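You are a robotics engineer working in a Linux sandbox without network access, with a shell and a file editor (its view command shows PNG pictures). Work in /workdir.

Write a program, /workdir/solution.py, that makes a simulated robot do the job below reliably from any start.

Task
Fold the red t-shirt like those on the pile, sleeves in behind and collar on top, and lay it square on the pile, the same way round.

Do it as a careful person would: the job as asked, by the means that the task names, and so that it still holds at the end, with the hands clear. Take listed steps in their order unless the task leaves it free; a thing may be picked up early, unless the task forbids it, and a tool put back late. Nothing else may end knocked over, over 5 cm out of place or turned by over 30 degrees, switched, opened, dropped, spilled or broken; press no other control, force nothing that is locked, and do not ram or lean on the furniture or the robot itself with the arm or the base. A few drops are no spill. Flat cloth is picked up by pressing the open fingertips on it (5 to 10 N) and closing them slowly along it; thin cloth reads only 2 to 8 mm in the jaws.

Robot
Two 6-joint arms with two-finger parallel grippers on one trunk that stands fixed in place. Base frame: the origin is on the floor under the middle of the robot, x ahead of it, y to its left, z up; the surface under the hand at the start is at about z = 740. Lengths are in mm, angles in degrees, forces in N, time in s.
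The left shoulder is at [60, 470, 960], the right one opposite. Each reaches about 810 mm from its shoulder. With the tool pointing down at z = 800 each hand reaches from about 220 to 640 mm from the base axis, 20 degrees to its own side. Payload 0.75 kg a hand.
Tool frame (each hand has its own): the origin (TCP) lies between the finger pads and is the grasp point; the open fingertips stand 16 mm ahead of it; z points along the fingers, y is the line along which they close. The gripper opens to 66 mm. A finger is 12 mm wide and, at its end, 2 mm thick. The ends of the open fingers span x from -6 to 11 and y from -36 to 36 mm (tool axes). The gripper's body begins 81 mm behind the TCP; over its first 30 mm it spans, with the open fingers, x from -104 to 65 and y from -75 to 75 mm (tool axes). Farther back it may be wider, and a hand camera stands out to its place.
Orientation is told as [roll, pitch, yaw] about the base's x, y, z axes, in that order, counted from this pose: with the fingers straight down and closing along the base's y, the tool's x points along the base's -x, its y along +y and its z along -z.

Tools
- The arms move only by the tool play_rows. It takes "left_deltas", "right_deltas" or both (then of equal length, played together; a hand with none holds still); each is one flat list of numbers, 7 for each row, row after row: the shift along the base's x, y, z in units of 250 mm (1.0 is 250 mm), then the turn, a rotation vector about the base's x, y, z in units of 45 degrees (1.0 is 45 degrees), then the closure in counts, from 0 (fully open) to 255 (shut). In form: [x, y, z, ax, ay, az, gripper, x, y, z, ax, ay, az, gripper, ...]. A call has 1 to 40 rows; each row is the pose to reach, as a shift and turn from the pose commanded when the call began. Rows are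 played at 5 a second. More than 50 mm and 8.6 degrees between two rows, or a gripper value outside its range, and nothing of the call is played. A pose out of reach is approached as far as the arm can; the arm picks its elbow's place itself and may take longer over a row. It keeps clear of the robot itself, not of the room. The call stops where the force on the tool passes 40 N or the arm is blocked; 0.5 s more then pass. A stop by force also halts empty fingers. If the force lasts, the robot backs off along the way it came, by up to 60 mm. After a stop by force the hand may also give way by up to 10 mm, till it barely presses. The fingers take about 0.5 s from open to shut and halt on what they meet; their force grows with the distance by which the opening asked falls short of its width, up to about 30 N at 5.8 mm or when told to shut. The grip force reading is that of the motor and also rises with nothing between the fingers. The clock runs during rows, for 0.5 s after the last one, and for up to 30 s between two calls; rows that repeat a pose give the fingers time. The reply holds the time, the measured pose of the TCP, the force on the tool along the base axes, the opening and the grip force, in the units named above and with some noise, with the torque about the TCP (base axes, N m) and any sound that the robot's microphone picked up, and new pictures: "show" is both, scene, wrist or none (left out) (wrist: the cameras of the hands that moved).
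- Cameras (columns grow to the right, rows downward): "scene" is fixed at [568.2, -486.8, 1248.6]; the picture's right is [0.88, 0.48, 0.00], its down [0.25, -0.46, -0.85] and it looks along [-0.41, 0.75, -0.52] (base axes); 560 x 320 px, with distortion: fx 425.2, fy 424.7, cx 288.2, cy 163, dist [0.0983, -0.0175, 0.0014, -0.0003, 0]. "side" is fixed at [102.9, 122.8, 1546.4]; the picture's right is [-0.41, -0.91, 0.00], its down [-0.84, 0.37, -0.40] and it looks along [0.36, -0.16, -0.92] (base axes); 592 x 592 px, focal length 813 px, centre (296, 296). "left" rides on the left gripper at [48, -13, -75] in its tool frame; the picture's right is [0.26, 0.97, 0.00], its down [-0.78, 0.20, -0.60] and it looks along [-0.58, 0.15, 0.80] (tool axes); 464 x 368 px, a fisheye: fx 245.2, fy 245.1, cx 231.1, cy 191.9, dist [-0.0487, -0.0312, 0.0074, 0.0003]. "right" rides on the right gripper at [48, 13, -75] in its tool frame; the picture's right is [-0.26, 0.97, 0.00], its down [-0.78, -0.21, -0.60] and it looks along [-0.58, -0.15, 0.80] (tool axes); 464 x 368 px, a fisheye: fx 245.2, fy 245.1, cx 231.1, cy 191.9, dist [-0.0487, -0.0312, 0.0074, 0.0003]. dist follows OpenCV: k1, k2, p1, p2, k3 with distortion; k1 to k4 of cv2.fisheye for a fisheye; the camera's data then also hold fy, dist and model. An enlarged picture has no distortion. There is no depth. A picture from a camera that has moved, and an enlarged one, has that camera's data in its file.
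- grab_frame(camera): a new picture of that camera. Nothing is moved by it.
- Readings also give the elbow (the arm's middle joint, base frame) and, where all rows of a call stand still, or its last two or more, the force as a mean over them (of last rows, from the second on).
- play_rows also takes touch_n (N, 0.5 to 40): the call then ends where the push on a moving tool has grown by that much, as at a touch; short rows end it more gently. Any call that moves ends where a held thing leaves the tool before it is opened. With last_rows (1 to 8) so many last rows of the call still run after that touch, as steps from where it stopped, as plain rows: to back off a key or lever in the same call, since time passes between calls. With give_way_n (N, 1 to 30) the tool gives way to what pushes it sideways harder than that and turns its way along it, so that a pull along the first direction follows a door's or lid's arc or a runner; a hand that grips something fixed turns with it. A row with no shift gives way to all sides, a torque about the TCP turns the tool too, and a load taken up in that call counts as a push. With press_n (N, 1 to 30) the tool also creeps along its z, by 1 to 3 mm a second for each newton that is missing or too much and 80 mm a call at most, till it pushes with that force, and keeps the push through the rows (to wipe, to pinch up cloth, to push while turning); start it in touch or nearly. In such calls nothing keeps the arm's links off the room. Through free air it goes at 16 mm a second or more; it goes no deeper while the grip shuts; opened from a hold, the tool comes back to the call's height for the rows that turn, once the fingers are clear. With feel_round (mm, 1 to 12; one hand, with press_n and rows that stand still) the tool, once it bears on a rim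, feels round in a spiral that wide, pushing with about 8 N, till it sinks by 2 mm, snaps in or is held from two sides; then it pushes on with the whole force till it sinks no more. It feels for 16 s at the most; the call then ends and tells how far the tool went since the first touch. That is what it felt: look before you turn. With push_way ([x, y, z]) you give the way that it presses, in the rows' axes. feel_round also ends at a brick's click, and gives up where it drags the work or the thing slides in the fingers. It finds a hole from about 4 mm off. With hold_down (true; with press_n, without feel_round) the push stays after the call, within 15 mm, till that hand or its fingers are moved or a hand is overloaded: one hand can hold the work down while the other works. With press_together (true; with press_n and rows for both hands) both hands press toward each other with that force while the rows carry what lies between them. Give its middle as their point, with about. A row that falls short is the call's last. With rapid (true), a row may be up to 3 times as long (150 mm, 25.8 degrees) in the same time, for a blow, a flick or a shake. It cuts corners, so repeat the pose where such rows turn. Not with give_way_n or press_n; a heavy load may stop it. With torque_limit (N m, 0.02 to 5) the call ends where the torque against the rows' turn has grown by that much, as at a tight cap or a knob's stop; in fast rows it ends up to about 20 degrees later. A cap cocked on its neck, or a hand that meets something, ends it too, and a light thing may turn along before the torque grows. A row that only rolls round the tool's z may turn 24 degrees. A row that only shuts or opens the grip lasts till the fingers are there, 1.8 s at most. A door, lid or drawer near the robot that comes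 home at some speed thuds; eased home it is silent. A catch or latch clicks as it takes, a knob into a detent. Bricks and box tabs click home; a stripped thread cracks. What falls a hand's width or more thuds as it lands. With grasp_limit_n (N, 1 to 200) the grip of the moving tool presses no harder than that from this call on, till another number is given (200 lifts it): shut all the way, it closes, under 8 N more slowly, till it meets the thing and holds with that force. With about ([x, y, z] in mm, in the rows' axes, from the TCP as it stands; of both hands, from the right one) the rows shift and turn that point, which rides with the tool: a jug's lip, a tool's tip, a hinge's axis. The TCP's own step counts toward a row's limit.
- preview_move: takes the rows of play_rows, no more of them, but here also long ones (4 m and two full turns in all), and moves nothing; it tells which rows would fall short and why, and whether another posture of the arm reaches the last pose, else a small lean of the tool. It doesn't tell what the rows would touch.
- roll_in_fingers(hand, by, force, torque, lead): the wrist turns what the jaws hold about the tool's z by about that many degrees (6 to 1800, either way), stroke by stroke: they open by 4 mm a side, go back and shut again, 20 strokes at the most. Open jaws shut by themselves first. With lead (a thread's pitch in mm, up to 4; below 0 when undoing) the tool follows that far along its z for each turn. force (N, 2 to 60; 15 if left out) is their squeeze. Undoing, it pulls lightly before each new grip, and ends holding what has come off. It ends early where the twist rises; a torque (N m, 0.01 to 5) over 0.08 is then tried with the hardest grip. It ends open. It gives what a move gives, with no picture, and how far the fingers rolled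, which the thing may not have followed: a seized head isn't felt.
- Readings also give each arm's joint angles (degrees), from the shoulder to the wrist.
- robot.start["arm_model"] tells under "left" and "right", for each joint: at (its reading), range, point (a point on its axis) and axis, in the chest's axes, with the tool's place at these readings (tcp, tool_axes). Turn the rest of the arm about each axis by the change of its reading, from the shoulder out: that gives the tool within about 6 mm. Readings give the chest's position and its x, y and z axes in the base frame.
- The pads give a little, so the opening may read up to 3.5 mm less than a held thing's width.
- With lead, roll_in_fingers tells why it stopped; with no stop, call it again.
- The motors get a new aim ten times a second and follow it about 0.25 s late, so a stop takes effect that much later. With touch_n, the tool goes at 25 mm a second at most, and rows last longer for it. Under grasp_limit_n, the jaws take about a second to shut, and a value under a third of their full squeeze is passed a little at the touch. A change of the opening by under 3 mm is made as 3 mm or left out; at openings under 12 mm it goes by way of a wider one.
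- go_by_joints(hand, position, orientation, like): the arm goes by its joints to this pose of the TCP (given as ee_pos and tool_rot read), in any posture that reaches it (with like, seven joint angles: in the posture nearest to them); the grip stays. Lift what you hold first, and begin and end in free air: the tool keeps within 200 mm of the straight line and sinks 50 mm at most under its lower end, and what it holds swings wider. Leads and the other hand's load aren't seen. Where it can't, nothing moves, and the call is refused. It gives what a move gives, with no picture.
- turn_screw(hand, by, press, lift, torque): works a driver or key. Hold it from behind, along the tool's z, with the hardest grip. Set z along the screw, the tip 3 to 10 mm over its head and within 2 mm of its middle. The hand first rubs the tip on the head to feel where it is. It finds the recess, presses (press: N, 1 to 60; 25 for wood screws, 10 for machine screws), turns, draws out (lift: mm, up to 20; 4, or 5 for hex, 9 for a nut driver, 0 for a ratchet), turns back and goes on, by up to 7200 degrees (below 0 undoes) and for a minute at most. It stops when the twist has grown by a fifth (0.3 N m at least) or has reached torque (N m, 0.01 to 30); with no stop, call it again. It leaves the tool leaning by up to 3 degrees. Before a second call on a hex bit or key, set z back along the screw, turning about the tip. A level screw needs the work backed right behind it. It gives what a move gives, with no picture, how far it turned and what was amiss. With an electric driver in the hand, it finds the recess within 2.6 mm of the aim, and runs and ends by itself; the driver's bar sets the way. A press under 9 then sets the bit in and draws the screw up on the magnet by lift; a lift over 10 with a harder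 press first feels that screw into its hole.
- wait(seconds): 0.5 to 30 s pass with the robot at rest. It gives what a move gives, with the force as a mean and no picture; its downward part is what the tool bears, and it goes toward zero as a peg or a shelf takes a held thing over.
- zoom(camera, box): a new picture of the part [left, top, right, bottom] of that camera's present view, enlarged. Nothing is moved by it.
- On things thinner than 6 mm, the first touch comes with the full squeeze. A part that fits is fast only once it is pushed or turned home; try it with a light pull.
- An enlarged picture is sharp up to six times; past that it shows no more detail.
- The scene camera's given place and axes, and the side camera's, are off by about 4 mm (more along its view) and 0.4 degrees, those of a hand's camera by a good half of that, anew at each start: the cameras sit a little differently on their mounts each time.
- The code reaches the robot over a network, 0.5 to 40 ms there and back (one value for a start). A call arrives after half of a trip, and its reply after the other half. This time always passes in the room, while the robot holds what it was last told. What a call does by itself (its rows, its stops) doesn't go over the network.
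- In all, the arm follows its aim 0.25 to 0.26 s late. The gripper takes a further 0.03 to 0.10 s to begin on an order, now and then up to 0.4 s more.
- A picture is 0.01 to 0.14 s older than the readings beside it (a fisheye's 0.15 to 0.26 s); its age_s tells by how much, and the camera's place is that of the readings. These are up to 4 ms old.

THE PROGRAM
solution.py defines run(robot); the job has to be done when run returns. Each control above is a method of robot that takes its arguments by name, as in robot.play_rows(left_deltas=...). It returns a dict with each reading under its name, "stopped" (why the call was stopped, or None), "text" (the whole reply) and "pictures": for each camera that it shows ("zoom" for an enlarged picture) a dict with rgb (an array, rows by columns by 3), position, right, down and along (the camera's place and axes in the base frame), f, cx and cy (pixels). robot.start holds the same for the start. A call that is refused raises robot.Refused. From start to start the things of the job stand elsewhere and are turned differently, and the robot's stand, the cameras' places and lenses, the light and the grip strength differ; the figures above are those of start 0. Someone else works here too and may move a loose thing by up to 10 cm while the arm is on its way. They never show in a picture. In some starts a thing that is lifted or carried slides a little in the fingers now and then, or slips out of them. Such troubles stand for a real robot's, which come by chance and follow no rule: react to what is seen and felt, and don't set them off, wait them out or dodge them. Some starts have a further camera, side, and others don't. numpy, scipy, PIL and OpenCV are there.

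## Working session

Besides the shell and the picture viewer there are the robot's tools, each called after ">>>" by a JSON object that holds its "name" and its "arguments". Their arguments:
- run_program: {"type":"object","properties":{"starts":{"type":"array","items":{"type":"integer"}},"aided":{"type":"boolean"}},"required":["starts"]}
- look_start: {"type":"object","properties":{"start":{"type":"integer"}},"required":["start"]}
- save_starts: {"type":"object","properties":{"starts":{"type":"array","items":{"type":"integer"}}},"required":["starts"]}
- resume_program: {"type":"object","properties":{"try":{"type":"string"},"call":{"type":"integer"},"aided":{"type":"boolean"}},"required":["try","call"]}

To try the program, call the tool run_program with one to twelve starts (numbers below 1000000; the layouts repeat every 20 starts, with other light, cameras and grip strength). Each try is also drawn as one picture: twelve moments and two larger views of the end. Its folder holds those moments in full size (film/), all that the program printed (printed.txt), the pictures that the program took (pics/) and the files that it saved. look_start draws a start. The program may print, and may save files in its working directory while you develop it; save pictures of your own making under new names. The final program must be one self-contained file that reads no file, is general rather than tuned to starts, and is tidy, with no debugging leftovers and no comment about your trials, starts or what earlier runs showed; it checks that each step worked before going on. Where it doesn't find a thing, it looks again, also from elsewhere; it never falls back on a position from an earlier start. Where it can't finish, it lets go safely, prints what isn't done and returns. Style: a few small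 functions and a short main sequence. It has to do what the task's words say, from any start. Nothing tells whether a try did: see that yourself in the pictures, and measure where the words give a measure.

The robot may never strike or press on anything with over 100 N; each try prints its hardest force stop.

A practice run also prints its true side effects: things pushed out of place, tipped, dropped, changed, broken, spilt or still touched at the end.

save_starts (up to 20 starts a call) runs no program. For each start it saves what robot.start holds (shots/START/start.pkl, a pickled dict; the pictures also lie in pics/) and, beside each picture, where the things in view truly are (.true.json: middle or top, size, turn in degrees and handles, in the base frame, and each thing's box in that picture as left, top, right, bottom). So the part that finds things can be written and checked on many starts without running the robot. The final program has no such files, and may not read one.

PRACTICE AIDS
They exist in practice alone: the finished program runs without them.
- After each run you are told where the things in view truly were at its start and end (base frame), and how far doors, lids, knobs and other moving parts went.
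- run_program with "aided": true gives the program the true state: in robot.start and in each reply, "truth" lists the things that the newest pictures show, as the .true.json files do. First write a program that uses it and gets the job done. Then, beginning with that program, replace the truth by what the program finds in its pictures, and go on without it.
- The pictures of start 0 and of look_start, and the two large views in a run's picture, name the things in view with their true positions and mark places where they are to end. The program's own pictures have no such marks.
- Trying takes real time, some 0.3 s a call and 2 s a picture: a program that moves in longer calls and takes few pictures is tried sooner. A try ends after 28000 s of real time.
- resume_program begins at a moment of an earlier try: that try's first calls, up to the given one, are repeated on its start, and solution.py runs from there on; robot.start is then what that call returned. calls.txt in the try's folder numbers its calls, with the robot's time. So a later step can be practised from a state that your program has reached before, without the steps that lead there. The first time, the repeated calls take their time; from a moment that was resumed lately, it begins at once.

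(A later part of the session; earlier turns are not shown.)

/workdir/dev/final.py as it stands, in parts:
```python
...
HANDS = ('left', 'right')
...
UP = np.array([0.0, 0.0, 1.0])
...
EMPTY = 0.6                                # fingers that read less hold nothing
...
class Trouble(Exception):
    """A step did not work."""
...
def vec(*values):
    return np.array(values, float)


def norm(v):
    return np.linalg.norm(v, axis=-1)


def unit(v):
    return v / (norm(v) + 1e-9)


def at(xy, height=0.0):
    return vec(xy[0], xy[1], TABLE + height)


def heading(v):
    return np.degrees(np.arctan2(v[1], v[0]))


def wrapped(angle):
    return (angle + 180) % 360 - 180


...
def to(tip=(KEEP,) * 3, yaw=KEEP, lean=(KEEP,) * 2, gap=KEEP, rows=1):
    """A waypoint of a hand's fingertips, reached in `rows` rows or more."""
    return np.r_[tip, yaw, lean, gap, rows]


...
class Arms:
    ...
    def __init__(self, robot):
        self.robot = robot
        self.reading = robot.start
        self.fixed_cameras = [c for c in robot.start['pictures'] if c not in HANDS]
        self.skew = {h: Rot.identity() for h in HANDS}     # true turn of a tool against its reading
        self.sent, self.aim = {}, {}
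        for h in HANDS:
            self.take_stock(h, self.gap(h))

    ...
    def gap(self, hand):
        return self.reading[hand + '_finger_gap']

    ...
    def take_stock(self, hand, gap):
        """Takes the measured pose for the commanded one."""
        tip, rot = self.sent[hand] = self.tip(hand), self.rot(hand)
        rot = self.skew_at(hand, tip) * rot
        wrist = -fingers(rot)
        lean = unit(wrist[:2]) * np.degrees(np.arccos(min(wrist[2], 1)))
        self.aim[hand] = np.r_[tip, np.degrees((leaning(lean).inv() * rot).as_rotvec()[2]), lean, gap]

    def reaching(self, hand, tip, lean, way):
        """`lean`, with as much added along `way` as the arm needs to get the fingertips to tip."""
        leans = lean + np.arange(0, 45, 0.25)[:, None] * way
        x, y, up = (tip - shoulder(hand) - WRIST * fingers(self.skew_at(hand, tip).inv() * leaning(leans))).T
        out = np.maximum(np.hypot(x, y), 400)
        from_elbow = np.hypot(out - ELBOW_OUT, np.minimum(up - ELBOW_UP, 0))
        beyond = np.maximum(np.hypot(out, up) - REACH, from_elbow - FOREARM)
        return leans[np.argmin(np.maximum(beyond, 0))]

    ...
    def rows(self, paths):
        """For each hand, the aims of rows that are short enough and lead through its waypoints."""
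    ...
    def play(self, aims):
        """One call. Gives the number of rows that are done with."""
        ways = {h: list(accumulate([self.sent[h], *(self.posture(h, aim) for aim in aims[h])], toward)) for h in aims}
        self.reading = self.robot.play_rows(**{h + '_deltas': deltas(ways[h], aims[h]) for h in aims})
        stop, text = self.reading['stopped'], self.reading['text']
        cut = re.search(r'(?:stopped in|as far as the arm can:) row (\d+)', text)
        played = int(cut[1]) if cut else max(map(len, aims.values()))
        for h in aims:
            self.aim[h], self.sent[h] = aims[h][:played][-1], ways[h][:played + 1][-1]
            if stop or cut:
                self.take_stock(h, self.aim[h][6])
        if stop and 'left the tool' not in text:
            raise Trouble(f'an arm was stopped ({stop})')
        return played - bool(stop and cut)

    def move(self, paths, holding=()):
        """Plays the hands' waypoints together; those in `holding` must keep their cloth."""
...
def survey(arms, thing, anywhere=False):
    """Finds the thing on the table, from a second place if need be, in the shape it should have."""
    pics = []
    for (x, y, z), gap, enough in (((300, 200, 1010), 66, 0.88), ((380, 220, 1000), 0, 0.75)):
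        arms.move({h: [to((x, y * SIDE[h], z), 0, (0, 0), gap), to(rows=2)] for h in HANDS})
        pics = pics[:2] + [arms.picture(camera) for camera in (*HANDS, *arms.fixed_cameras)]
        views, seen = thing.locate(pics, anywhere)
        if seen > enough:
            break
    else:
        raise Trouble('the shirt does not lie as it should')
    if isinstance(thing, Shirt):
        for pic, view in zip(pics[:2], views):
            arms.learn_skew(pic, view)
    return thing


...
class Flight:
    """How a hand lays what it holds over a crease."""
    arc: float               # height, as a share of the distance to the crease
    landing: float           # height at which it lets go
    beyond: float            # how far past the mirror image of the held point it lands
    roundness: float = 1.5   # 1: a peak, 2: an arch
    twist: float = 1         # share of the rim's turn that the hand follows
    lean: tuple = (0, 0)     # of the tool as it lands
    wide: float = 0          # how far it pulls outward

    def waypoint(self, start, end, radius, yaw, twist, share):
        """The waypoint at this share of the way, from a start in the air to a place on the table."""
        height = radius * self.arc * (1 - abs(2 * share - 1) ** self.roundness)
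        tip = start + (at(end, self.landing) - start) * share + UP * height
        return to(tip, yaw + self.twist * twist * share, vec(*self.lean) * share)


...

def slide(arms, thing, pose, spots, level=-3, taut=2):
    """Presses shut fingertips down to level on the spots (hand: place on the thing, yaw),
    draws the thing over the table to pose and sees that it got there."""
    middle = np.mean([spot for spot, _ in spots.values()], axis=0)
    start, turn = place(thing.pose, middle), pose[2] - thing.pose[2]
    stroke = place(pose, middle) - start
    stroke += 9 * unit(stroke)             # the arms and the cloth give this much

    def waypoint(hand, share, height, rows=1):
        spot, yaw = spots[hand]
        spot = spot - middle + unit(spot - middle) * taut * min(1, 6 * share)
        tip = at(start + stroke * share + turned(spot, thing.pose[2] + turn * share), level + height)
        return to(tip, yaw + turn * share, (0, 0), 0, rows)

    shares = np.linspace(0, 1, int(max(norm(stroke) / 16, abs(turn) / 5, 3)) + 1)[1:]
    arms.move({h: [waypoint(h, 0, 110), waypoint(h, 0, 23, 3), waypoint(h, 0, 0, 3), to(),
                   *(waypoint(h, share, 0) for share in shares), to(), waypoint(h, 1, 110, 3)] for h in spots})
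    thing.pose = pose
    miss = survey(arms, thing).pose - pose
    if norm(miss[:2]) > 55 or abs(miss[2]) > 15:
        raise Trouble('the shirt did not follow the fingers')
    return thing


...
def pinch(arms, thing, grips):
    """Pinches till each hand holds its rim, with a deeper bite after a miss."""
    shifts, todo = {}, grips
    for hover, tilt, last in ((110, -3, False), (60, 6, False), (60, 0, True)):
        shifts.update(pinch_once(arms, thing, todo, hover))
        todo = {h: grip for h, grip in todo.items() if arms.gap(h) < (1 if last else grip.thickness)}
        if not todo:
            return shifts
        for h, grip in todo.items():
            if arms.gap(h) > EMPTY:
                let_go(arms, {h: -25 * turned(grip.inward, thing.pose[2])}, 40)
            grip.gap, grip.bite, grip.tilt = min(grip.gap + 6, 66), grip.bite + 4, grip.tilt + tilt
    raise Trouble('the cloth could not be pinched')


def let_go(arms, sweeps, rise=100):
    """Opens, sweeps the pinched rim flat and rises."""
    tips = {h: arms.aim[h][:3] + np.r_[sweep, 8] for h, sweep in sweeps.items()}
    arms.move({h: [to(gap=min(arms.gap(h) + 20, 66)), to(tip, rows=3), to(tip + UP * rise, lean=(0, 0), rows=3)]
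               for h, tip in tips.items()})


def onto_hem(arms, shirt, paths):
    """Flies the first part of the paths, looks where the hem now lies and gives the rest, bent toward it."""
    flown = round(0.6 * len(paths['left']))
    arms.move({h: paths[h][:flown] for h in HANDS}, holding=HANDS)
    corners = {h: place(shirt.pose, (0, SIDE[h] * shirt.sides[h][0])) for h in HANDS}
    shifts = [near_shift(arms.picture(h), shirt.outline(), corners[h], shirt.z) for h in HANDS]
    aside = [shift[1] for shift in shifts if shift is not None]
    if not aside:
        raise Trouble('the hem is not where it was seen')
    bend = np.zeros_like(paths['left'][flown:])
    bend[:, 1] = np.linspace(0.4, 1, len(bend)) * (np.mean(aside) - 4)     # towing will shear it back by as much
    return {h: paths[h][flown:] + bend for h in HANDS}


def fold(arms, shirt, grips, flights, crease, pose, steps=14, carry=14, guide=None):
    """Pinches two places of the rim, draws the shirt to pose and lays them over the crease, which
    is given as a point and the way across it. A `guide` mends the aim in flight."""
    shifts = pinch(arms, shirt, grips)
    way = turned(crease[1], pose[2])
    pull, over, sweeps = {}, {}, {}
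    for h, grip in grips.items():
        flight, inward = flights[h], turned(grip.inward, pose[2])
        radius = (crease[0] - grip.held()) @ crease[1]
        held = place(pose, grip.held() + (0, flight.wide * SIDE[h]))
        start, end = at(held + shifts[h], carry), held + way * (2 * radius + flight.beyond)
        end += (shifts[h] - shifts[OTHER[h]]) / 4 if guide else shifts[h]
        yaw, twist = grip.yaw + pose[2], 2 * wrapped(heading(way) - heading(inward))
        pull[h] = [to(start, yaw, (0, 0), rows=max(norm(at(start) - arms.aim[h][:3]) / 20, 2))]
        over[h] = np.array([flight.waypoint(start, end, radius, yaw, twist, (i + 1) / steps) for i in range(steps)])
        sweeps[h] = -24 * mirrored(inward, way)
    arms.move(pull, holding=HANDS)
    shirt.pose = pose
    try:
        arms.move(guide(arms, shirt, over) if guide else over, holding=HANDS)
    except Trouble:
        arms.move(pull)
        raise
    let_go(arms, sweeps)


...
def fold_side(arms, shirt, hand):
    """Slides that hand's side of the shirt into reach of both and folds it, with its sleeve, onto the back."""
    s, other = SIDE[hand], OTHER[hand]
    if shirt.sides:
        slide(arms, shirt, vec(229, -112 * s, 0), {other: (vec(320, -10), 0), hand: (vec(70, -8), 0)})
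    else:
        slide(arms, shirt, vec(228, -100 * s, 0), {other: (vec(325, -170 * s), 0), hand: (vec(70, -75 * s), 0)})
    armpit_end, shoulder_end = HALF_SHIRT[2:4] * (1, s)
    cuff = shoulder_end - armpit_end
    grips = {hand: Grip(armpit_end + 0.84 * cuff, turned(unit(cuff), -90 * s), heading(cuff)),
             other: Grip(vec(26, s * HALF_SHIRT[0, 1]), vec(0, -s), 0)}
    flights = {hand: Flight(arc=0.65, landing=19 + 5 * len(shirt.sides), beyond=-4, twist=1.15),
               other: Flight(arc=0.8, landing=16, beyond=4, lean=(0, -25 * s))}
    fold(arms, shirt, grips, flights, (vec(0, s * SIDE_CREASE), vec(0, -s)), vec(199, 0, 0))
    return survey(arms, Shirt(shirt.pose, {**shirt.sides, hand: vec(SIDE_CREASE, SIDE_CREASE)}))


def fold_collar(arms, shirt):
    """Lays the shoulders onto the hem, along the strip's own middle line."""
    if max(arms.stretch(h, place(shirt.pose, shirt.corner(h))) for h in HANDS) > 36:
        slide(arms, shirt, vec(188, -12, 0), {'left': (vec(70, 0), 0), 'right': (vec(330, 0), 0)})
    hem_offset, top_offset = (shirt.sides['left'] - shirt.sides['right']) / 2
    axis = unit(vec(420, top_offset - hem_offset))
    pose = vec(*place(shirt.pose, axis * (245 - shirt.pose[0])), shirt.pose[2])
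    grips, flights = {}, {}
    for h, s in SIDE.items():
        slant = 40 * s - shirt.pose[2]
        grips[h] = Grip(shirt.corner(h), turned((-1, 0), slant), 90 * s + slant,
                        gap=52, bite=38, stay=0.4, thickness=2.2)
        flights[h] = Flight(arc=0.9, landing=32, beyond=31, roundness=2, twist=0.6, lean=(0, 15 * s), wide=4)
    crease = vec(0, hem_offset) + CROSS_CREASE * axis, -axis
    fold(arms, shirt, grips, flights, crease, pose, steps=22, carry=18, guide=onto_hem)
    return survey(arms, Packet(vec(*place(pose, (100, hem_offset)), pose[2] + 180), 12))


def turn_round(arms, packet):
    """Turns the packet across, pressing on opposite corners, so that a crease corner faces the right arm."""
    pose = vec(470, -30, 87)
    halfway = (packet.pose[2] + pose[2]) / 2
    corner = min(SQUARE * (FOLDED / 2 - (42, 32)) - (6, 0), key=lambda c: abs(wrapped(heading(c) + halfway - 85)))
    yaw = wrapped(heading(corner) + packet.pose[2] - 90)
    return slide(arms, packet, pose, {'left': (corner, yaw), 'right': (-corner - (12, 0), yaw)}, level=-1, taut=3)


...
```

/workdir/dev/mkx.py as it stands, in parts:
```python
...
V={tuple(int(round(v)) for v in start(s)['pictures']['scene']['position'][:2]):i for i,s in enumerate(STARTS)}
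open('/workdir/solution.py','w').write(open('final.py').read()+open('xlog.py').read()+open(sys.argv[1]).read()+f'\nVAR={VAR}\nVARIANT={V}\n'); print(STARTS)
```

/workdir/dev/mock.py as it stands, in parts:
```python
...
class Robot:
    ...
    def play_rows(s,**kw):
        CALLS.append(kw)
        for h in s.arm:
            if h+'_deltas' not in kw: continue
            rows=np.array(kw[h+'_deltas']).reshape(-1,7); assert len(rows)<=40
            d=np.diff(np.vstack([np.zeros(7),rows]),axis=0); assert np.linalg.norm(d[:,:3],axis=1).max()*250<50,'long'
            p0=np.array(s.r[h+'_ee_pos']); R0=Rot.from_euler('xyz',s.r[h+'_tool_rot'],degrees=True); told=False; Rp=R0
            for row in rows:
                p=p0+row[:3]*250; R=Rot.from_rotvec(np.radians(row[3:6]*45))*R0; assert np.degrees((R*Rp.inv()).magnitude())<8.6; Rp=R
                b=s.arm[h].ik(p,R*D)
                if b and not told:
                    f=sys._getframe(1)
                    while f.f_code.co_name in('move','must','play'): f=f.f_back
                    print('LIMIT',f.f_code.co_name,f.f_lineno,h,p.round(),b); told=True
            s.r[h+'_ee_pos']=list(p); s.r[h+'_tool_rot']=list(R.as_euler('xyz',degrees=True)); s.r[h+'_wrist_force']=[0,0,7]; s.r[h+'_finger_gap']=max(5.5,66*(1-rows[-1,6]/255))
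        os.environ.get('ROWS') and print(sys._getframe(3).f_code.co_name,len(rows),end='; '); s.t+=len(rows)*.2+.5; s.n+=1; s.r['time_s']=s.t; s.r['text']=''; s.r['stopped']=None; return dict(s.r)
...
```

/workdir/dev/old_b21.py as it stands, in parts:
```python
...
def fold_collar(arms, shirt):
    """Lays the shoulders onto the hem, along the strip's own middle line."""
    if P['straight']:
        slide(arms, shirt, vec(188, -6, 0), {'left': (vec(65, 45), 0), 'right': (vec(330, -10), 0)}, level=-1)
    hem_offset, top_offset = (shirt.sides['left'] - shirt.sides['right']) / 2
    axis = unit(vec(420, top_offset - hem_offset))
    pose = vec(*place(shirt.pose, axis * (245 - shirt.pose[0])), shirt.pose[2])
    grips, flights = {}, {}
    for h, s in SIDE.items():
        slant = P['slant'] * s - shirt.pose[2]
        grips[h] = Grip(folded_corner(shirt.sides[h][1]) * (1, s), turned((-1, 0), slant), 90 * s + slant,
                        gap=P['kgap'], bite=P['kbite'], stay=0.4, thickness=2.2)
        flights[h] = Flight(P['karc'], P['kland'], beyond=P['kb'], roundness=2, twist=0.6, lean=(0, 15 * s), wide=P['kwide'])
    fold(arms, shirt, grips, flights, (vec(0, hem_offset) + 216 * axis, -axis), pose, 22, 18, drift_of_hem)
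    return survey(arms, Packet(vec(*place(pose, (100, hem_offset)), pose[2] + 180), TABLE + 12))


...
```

```bash
cd /workdir/dev; python3 ev.py 024 | cut -c1-120; cat sh.py | head -30
```

```text
212 nudges 2 fit err [-0. -0. -5.] rear/front/right/left over [ 12. -14.   0.  14.] [ 10. -14.  10.   8.]
213 nudges 0 fit err [-3. -0. -1.] rear/front/right/left over [ 6. -6.  4. 14.] [  6. -10.   6.  12.]
214 nudges 0 fit err [ 1.  2. -7.] rear/front/right/left over [ 22. -16.  12.  -0.] [ 16. -16.  14. -12.]
215 nudges 1 fit err [-9. -3.  6.] rear/front/right/left over [  8. -10.  26.  -2.] [  2. -14.  18.   6.]
216 nudges 1 fit err [-2. -0. -3.] rear/front/right/left over [ 14. -12.   8.  14.] [  8. -18.  10.  10.]
217 nudges 1 fit err [-3. -5.  6.] rear/front/right/left over [ 24. -10.  12.  -4.] [12. -6.  8.  2.]
218 nudges 0 fit err [-5. -2.  4.] rear/front/right/left over [16. -6. -2.  6.] [ 14. -14.   0.   4.]
219 nudges 0 fit err [-1.  2.  2.] rear/front/right/left over [ 16. -10.  16.   8.] [  6. -14.  16.  12.]
220 nudges 1 fit err [-1.  1.  4.] rear/front/right/left over [ 10.  -6.  10. -10.] [  6. -10.   6.  -8.]
221 nudges 1 fit err [-2. -8. -2.] rear/front/right/left over [  6. -10.  14.  20.] [  4. -12.  16.  18.]
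222 nudges 1 fit err [ -5. -12.   3.] rear/front/right/left over [12. -2. -0. -4.] [ 10. -10.  -2.  -4.]
223 nudges 0 fit err [-5.  2.  1.] rear/front/right/left over [14. -2. 12. -2.] [ 10.   0.  12.   0.]
import re,glob,ast,sys,numpy as np
np.set_printoptions(precision=0,suppress=True,linewidth=250,sign=' ')
def rot(v,a): c,s=np.cos(np.radians(a)),np.sin(np.radians(a)); return np.asarray(v,float)@np.array([[c,s],[-s,c]])
top=lambda l: np.array([*ast.literal_eval(re.search(r'\[.*\]',l)[0])[:2],float(l.split()[-2])])
def own(r):
    C=np.array(r['corners'])[:,:2]; n=np.array(r['neck'][:2]); m=C.mean(0); a=np.degrees(np.arctan2(*(n-m)[::-1]))
    c=rot(C-m,-a); o=np.argsort(np.arctan2(c[:,1],c[:,0])); RR,FR,FL,RL=C[o]
    a=np.degrees(np.arctan2(*(RL-RR)[::-1]))-90; m=(RR+RL)/2
    f=lambda p: rot(np.array(p)[...,:2]-m,-a)
    h=f(r['own_corners'][:2]).mean(0); 
    return np.r_[np.linalg.norm(RL-RR),f(FR),f(FL),f(n),h, f(FL)[1]-f(FR)[1], f(n)[1]-h[1]]
A=[]
for run in sys.argv[1:]:
  for d in sorted(glob.glob(f'/workdir/runs/{run}_start*')):
    L=open(d+'/log.txt').read().split('\n'); t=[i for i,l in enumerate(L) if l.startswith('tow')]
    if not t: continue
    t=t[-1]; ps=[i for i in range(t,len(L)) if L[i].startswith('pile')]
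    if not ps: continue
    R=[ast.literal_eval(l[9:]) for l in L[:t] if l.startswith('TRUE red')]; R=[r for r in R if r['lies_open']<0.34 and abs(r['neck'][0]-r['own_corners'][0][0])<120]
    r=ast.literal_eval([l for l in L[ps[0]:] if l.startswith('TRUE red')][0][9:])
    a=np.array([own(R[0]),own(R[-1]),own(r)]); A.append(a); print(run,d.split('start')[-1].rjust(3),str(a[0]).replace('.',''),str(a[2]).replace('.',''))
A=np.array(A); print('rearW FRx FRy FLx FLy nx ny hx hy W n-h'); print(A.mean(0)); print(A.std(0))
```

View /workdir/dev/m1.png

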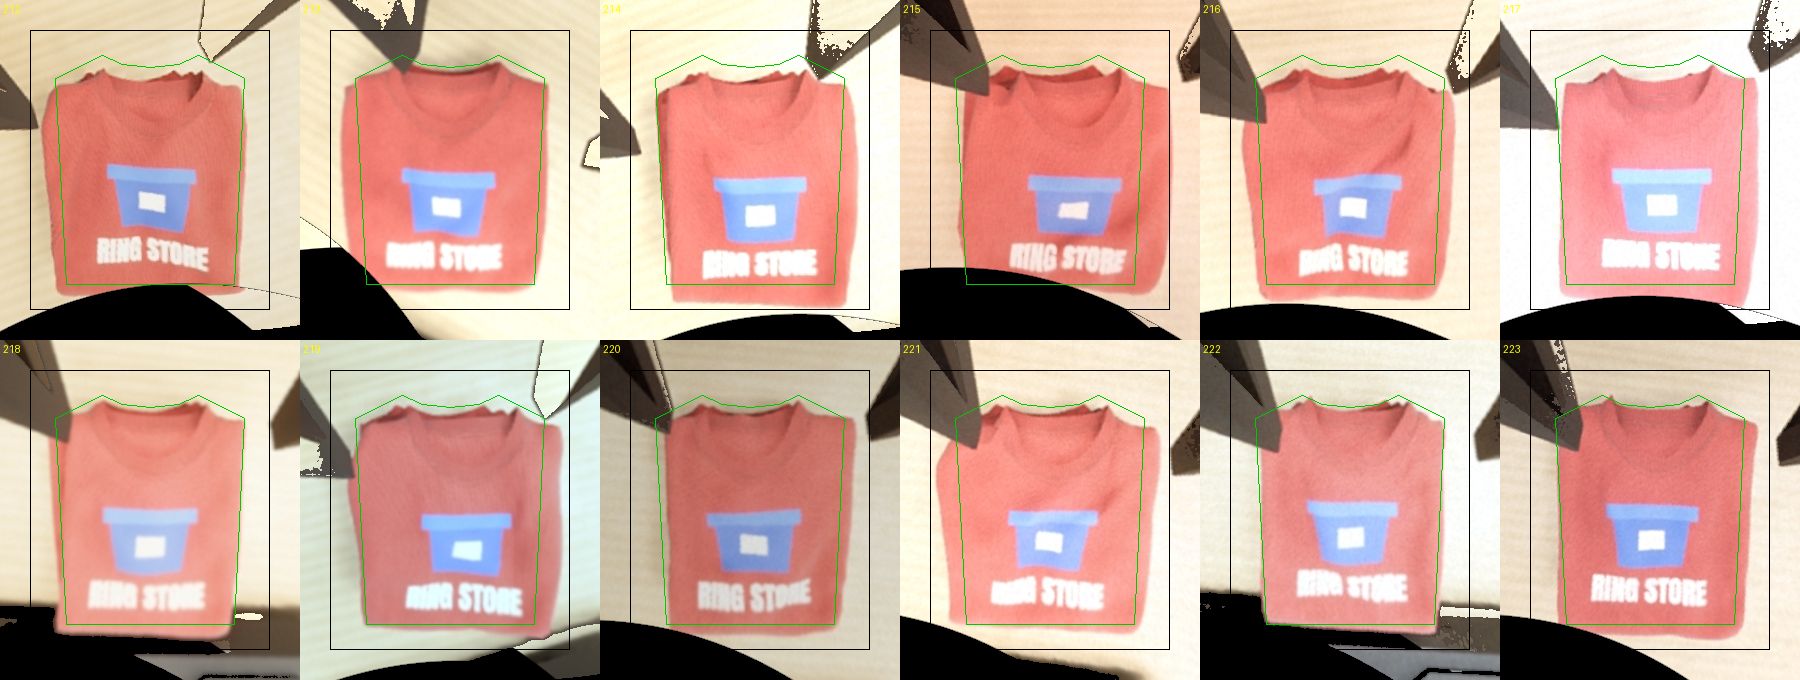

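```bash
cd /workdir/dev; cp final.py final_v28.py; python3 - <<'E'
s=open('final.py').read()
def rep(a,b):
    global s
    assert s.count(a)==1,(s.count(a),a); s=s.replace(a,b)
rep('''        self.sent, self.aim = {}, {}
''','''        self.sent, self.aim = {}, {}
        self.astray = set()                                # hands whose commanded pose is known only roughly
''')
rep('''    def reaching(self,''','''    def regain(self):
        """Takes stock of the hands that are astray. To be called where the arms hardly sag."""
        while self.astray:
            hand = self.astray.pop()
            self.take_stock(hand, self.aim[hand][6])

    def reaching(self,''')
rep('''            if stop or cut:
                self.take_stock(h, self.aim[h][6])
''','''            if stop or f'{h} hand out of reach' in text:
                self.take_stock(h, self.aim[h][6])
                self.astray.add(h)
''')
rep('''to(rows=2)] for h in HANDS})
        pics = pics[:2]''','''to(rows=2)] for h in HANDS})
        arms.regain()
        pics = pics[:2]''')
rep('''    twist: float = 1         # share of the rim's turn that the hand follows
''','''    twist: tuple = (0, 1)    # share of the rim's turn that the hand has made, at the start and at the end
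''')
rep('''    def waypoint(self, start, end, radius, yaw, twist, share):
        """The waypoint at this share of the way, from a start in the air to a place on the table."""
        height = radius * self.arc * (1 - abs(2 * share - 1) ** self.roundness)
        tip = start + (at(end, self.landing) - start) * share + UP * height
        return to(tip, yaw + self.twist * twist * share, vec(*self.lean) * share)
''','''    def waypoint(self, start, end, radius, yaw, twist, share, rows=1):
        """The waypoint at this share of the way, from a start in the air to a place on the table."""
        height = radius * self.arc * (1 - abs(2 * share - 1) ** self.roundness)
        tip = start + (at(end, self.landing) - start) * share + UP * height
        return to(tip, yaw + twist * np.interp(share, (0, 1), self.twist), vec(*self.lean) * share, rows=rows)
''')
rep('''        yaw, twist = grip.yaw + pose[2], 2 * wrapped(heading(way) - heading(inward))
        pull[h] = [to(start, yaw, (0, 0), rows=max(norm(at(start) - arms.aim[h][:3]) / 20, 2))]
        over[h] = np.array([flight.waypoint(start, end, radius, yaw, twist, (i + 1) / steps) for i in range(steps)])
''','''        course = start, end, radius, grip.yaw + pose[2], 2 * wrapped(heading(way) - heading(inward))
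        pull[h] = [flight.waypoint(*course, 0, rows=max(norm(at(start) - arms.aim[h][:3]) / 20, 2))]
        over[h] = np.array([flight.waypoint(*course, (i + 1) / steps) for i in range(steps)])
''')
rep("beyond=-4, twist=1.15)","beyond=-1, twist=(0, 1.15))")
rep("twist=0.6, lean=(0, 15 * s), wide=4)","twist=(0.2, 0.6), lean=(0, 15 * s), wide=3)")
rep("spots, level=-3, taut=2):","spots, level=-3):")
rep("unit(spot - middle) * taut * min(1, 6 * share)","unit(spot - middle) * min(2, 12 * share)     # kept taut")
rep(", level=-1, taut=3)",", level=-1)")
a=s.index("def let_go("); b=s.index("def onto_hem(")
s=s[:a]+'''def let_go(arms, sweeps):
    """Opens, sweeps the pinched rim flat and rises; again where the fingers then still shut on cloth."""
    places = {h: arms.aim[h][:3] for h in sweeps}
    for _ in range(3):
        tips = {h: places[h] + np.r_[sweeps[h], 8] for h in places}
        arms.move({h: [to(gap=min(arms.gap(h) + 20, 66)), to(tip, rows=3), to(tip + UP * 100, lean=(0, 0), rows=3),
                       to(), to(gap=0)] for h, tip in tips.items()})
        places = {h: tip for h, tip in places.items() if arms.gap(h) > EMPTY}
        if not places:
            return
        arms.move({h: [to(tip, rows=4)] for h, tip in places.items()})
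    raise Trouble('the cloth clings to the fingers')


'''+s[b:]
rep("thing.pose[2])}, 40)","thing.pose[2])})")
open('final.py','w').write(s)
m=open('mock.py').read()
m=m.replace("s.r[h+'_finger_gap']=max(5.5,66*(1-rows[-1,6]/255))","s.r[h+'_finger_gap']=max(0 if sys._getframe(3).f_code.co_name=='let_go' or sys._getframe(4).f_code.co_name=='let_go' else 5.5,66*(1-rows[-1,6]/255))")
open('mock.py','w').write(m)
E
awk 'length>120' final.py; for s in 0 17; do SRC=/workdir/dev/final.py python3 mock.py $s | tail -4; done
cat final.py xlog.py > ../solution.py; python3 mock.py 2 | tail -2; grep -n "at(start) - arms" final.py
```

```text
  tow end miss [-14.  -6.] -0.6 len 743 x 320.0 717.0 y -470.0 -102.0
The shirt is folded and lies on the pile.
0 time 120 calls 90 pile [ 411. -410.    0.]
  tow end miss [-16.  -7.] 1.3 len 858 x 356.0 764.0 y -499.0 -95.0
The shirt is folded and lies on the pile.
17 time 122 calls 90 pile [ 462. -462.  -17.]
The shirt is folded and lies on the pile.
2 time 120 calls 90 pile [ 305. -353.    1.]
699:        pull[h] = [flight.waypoint(*course, 0, rows=max(norm(at(start) - arms.aim[h][:3]) / 20, 2))]
```

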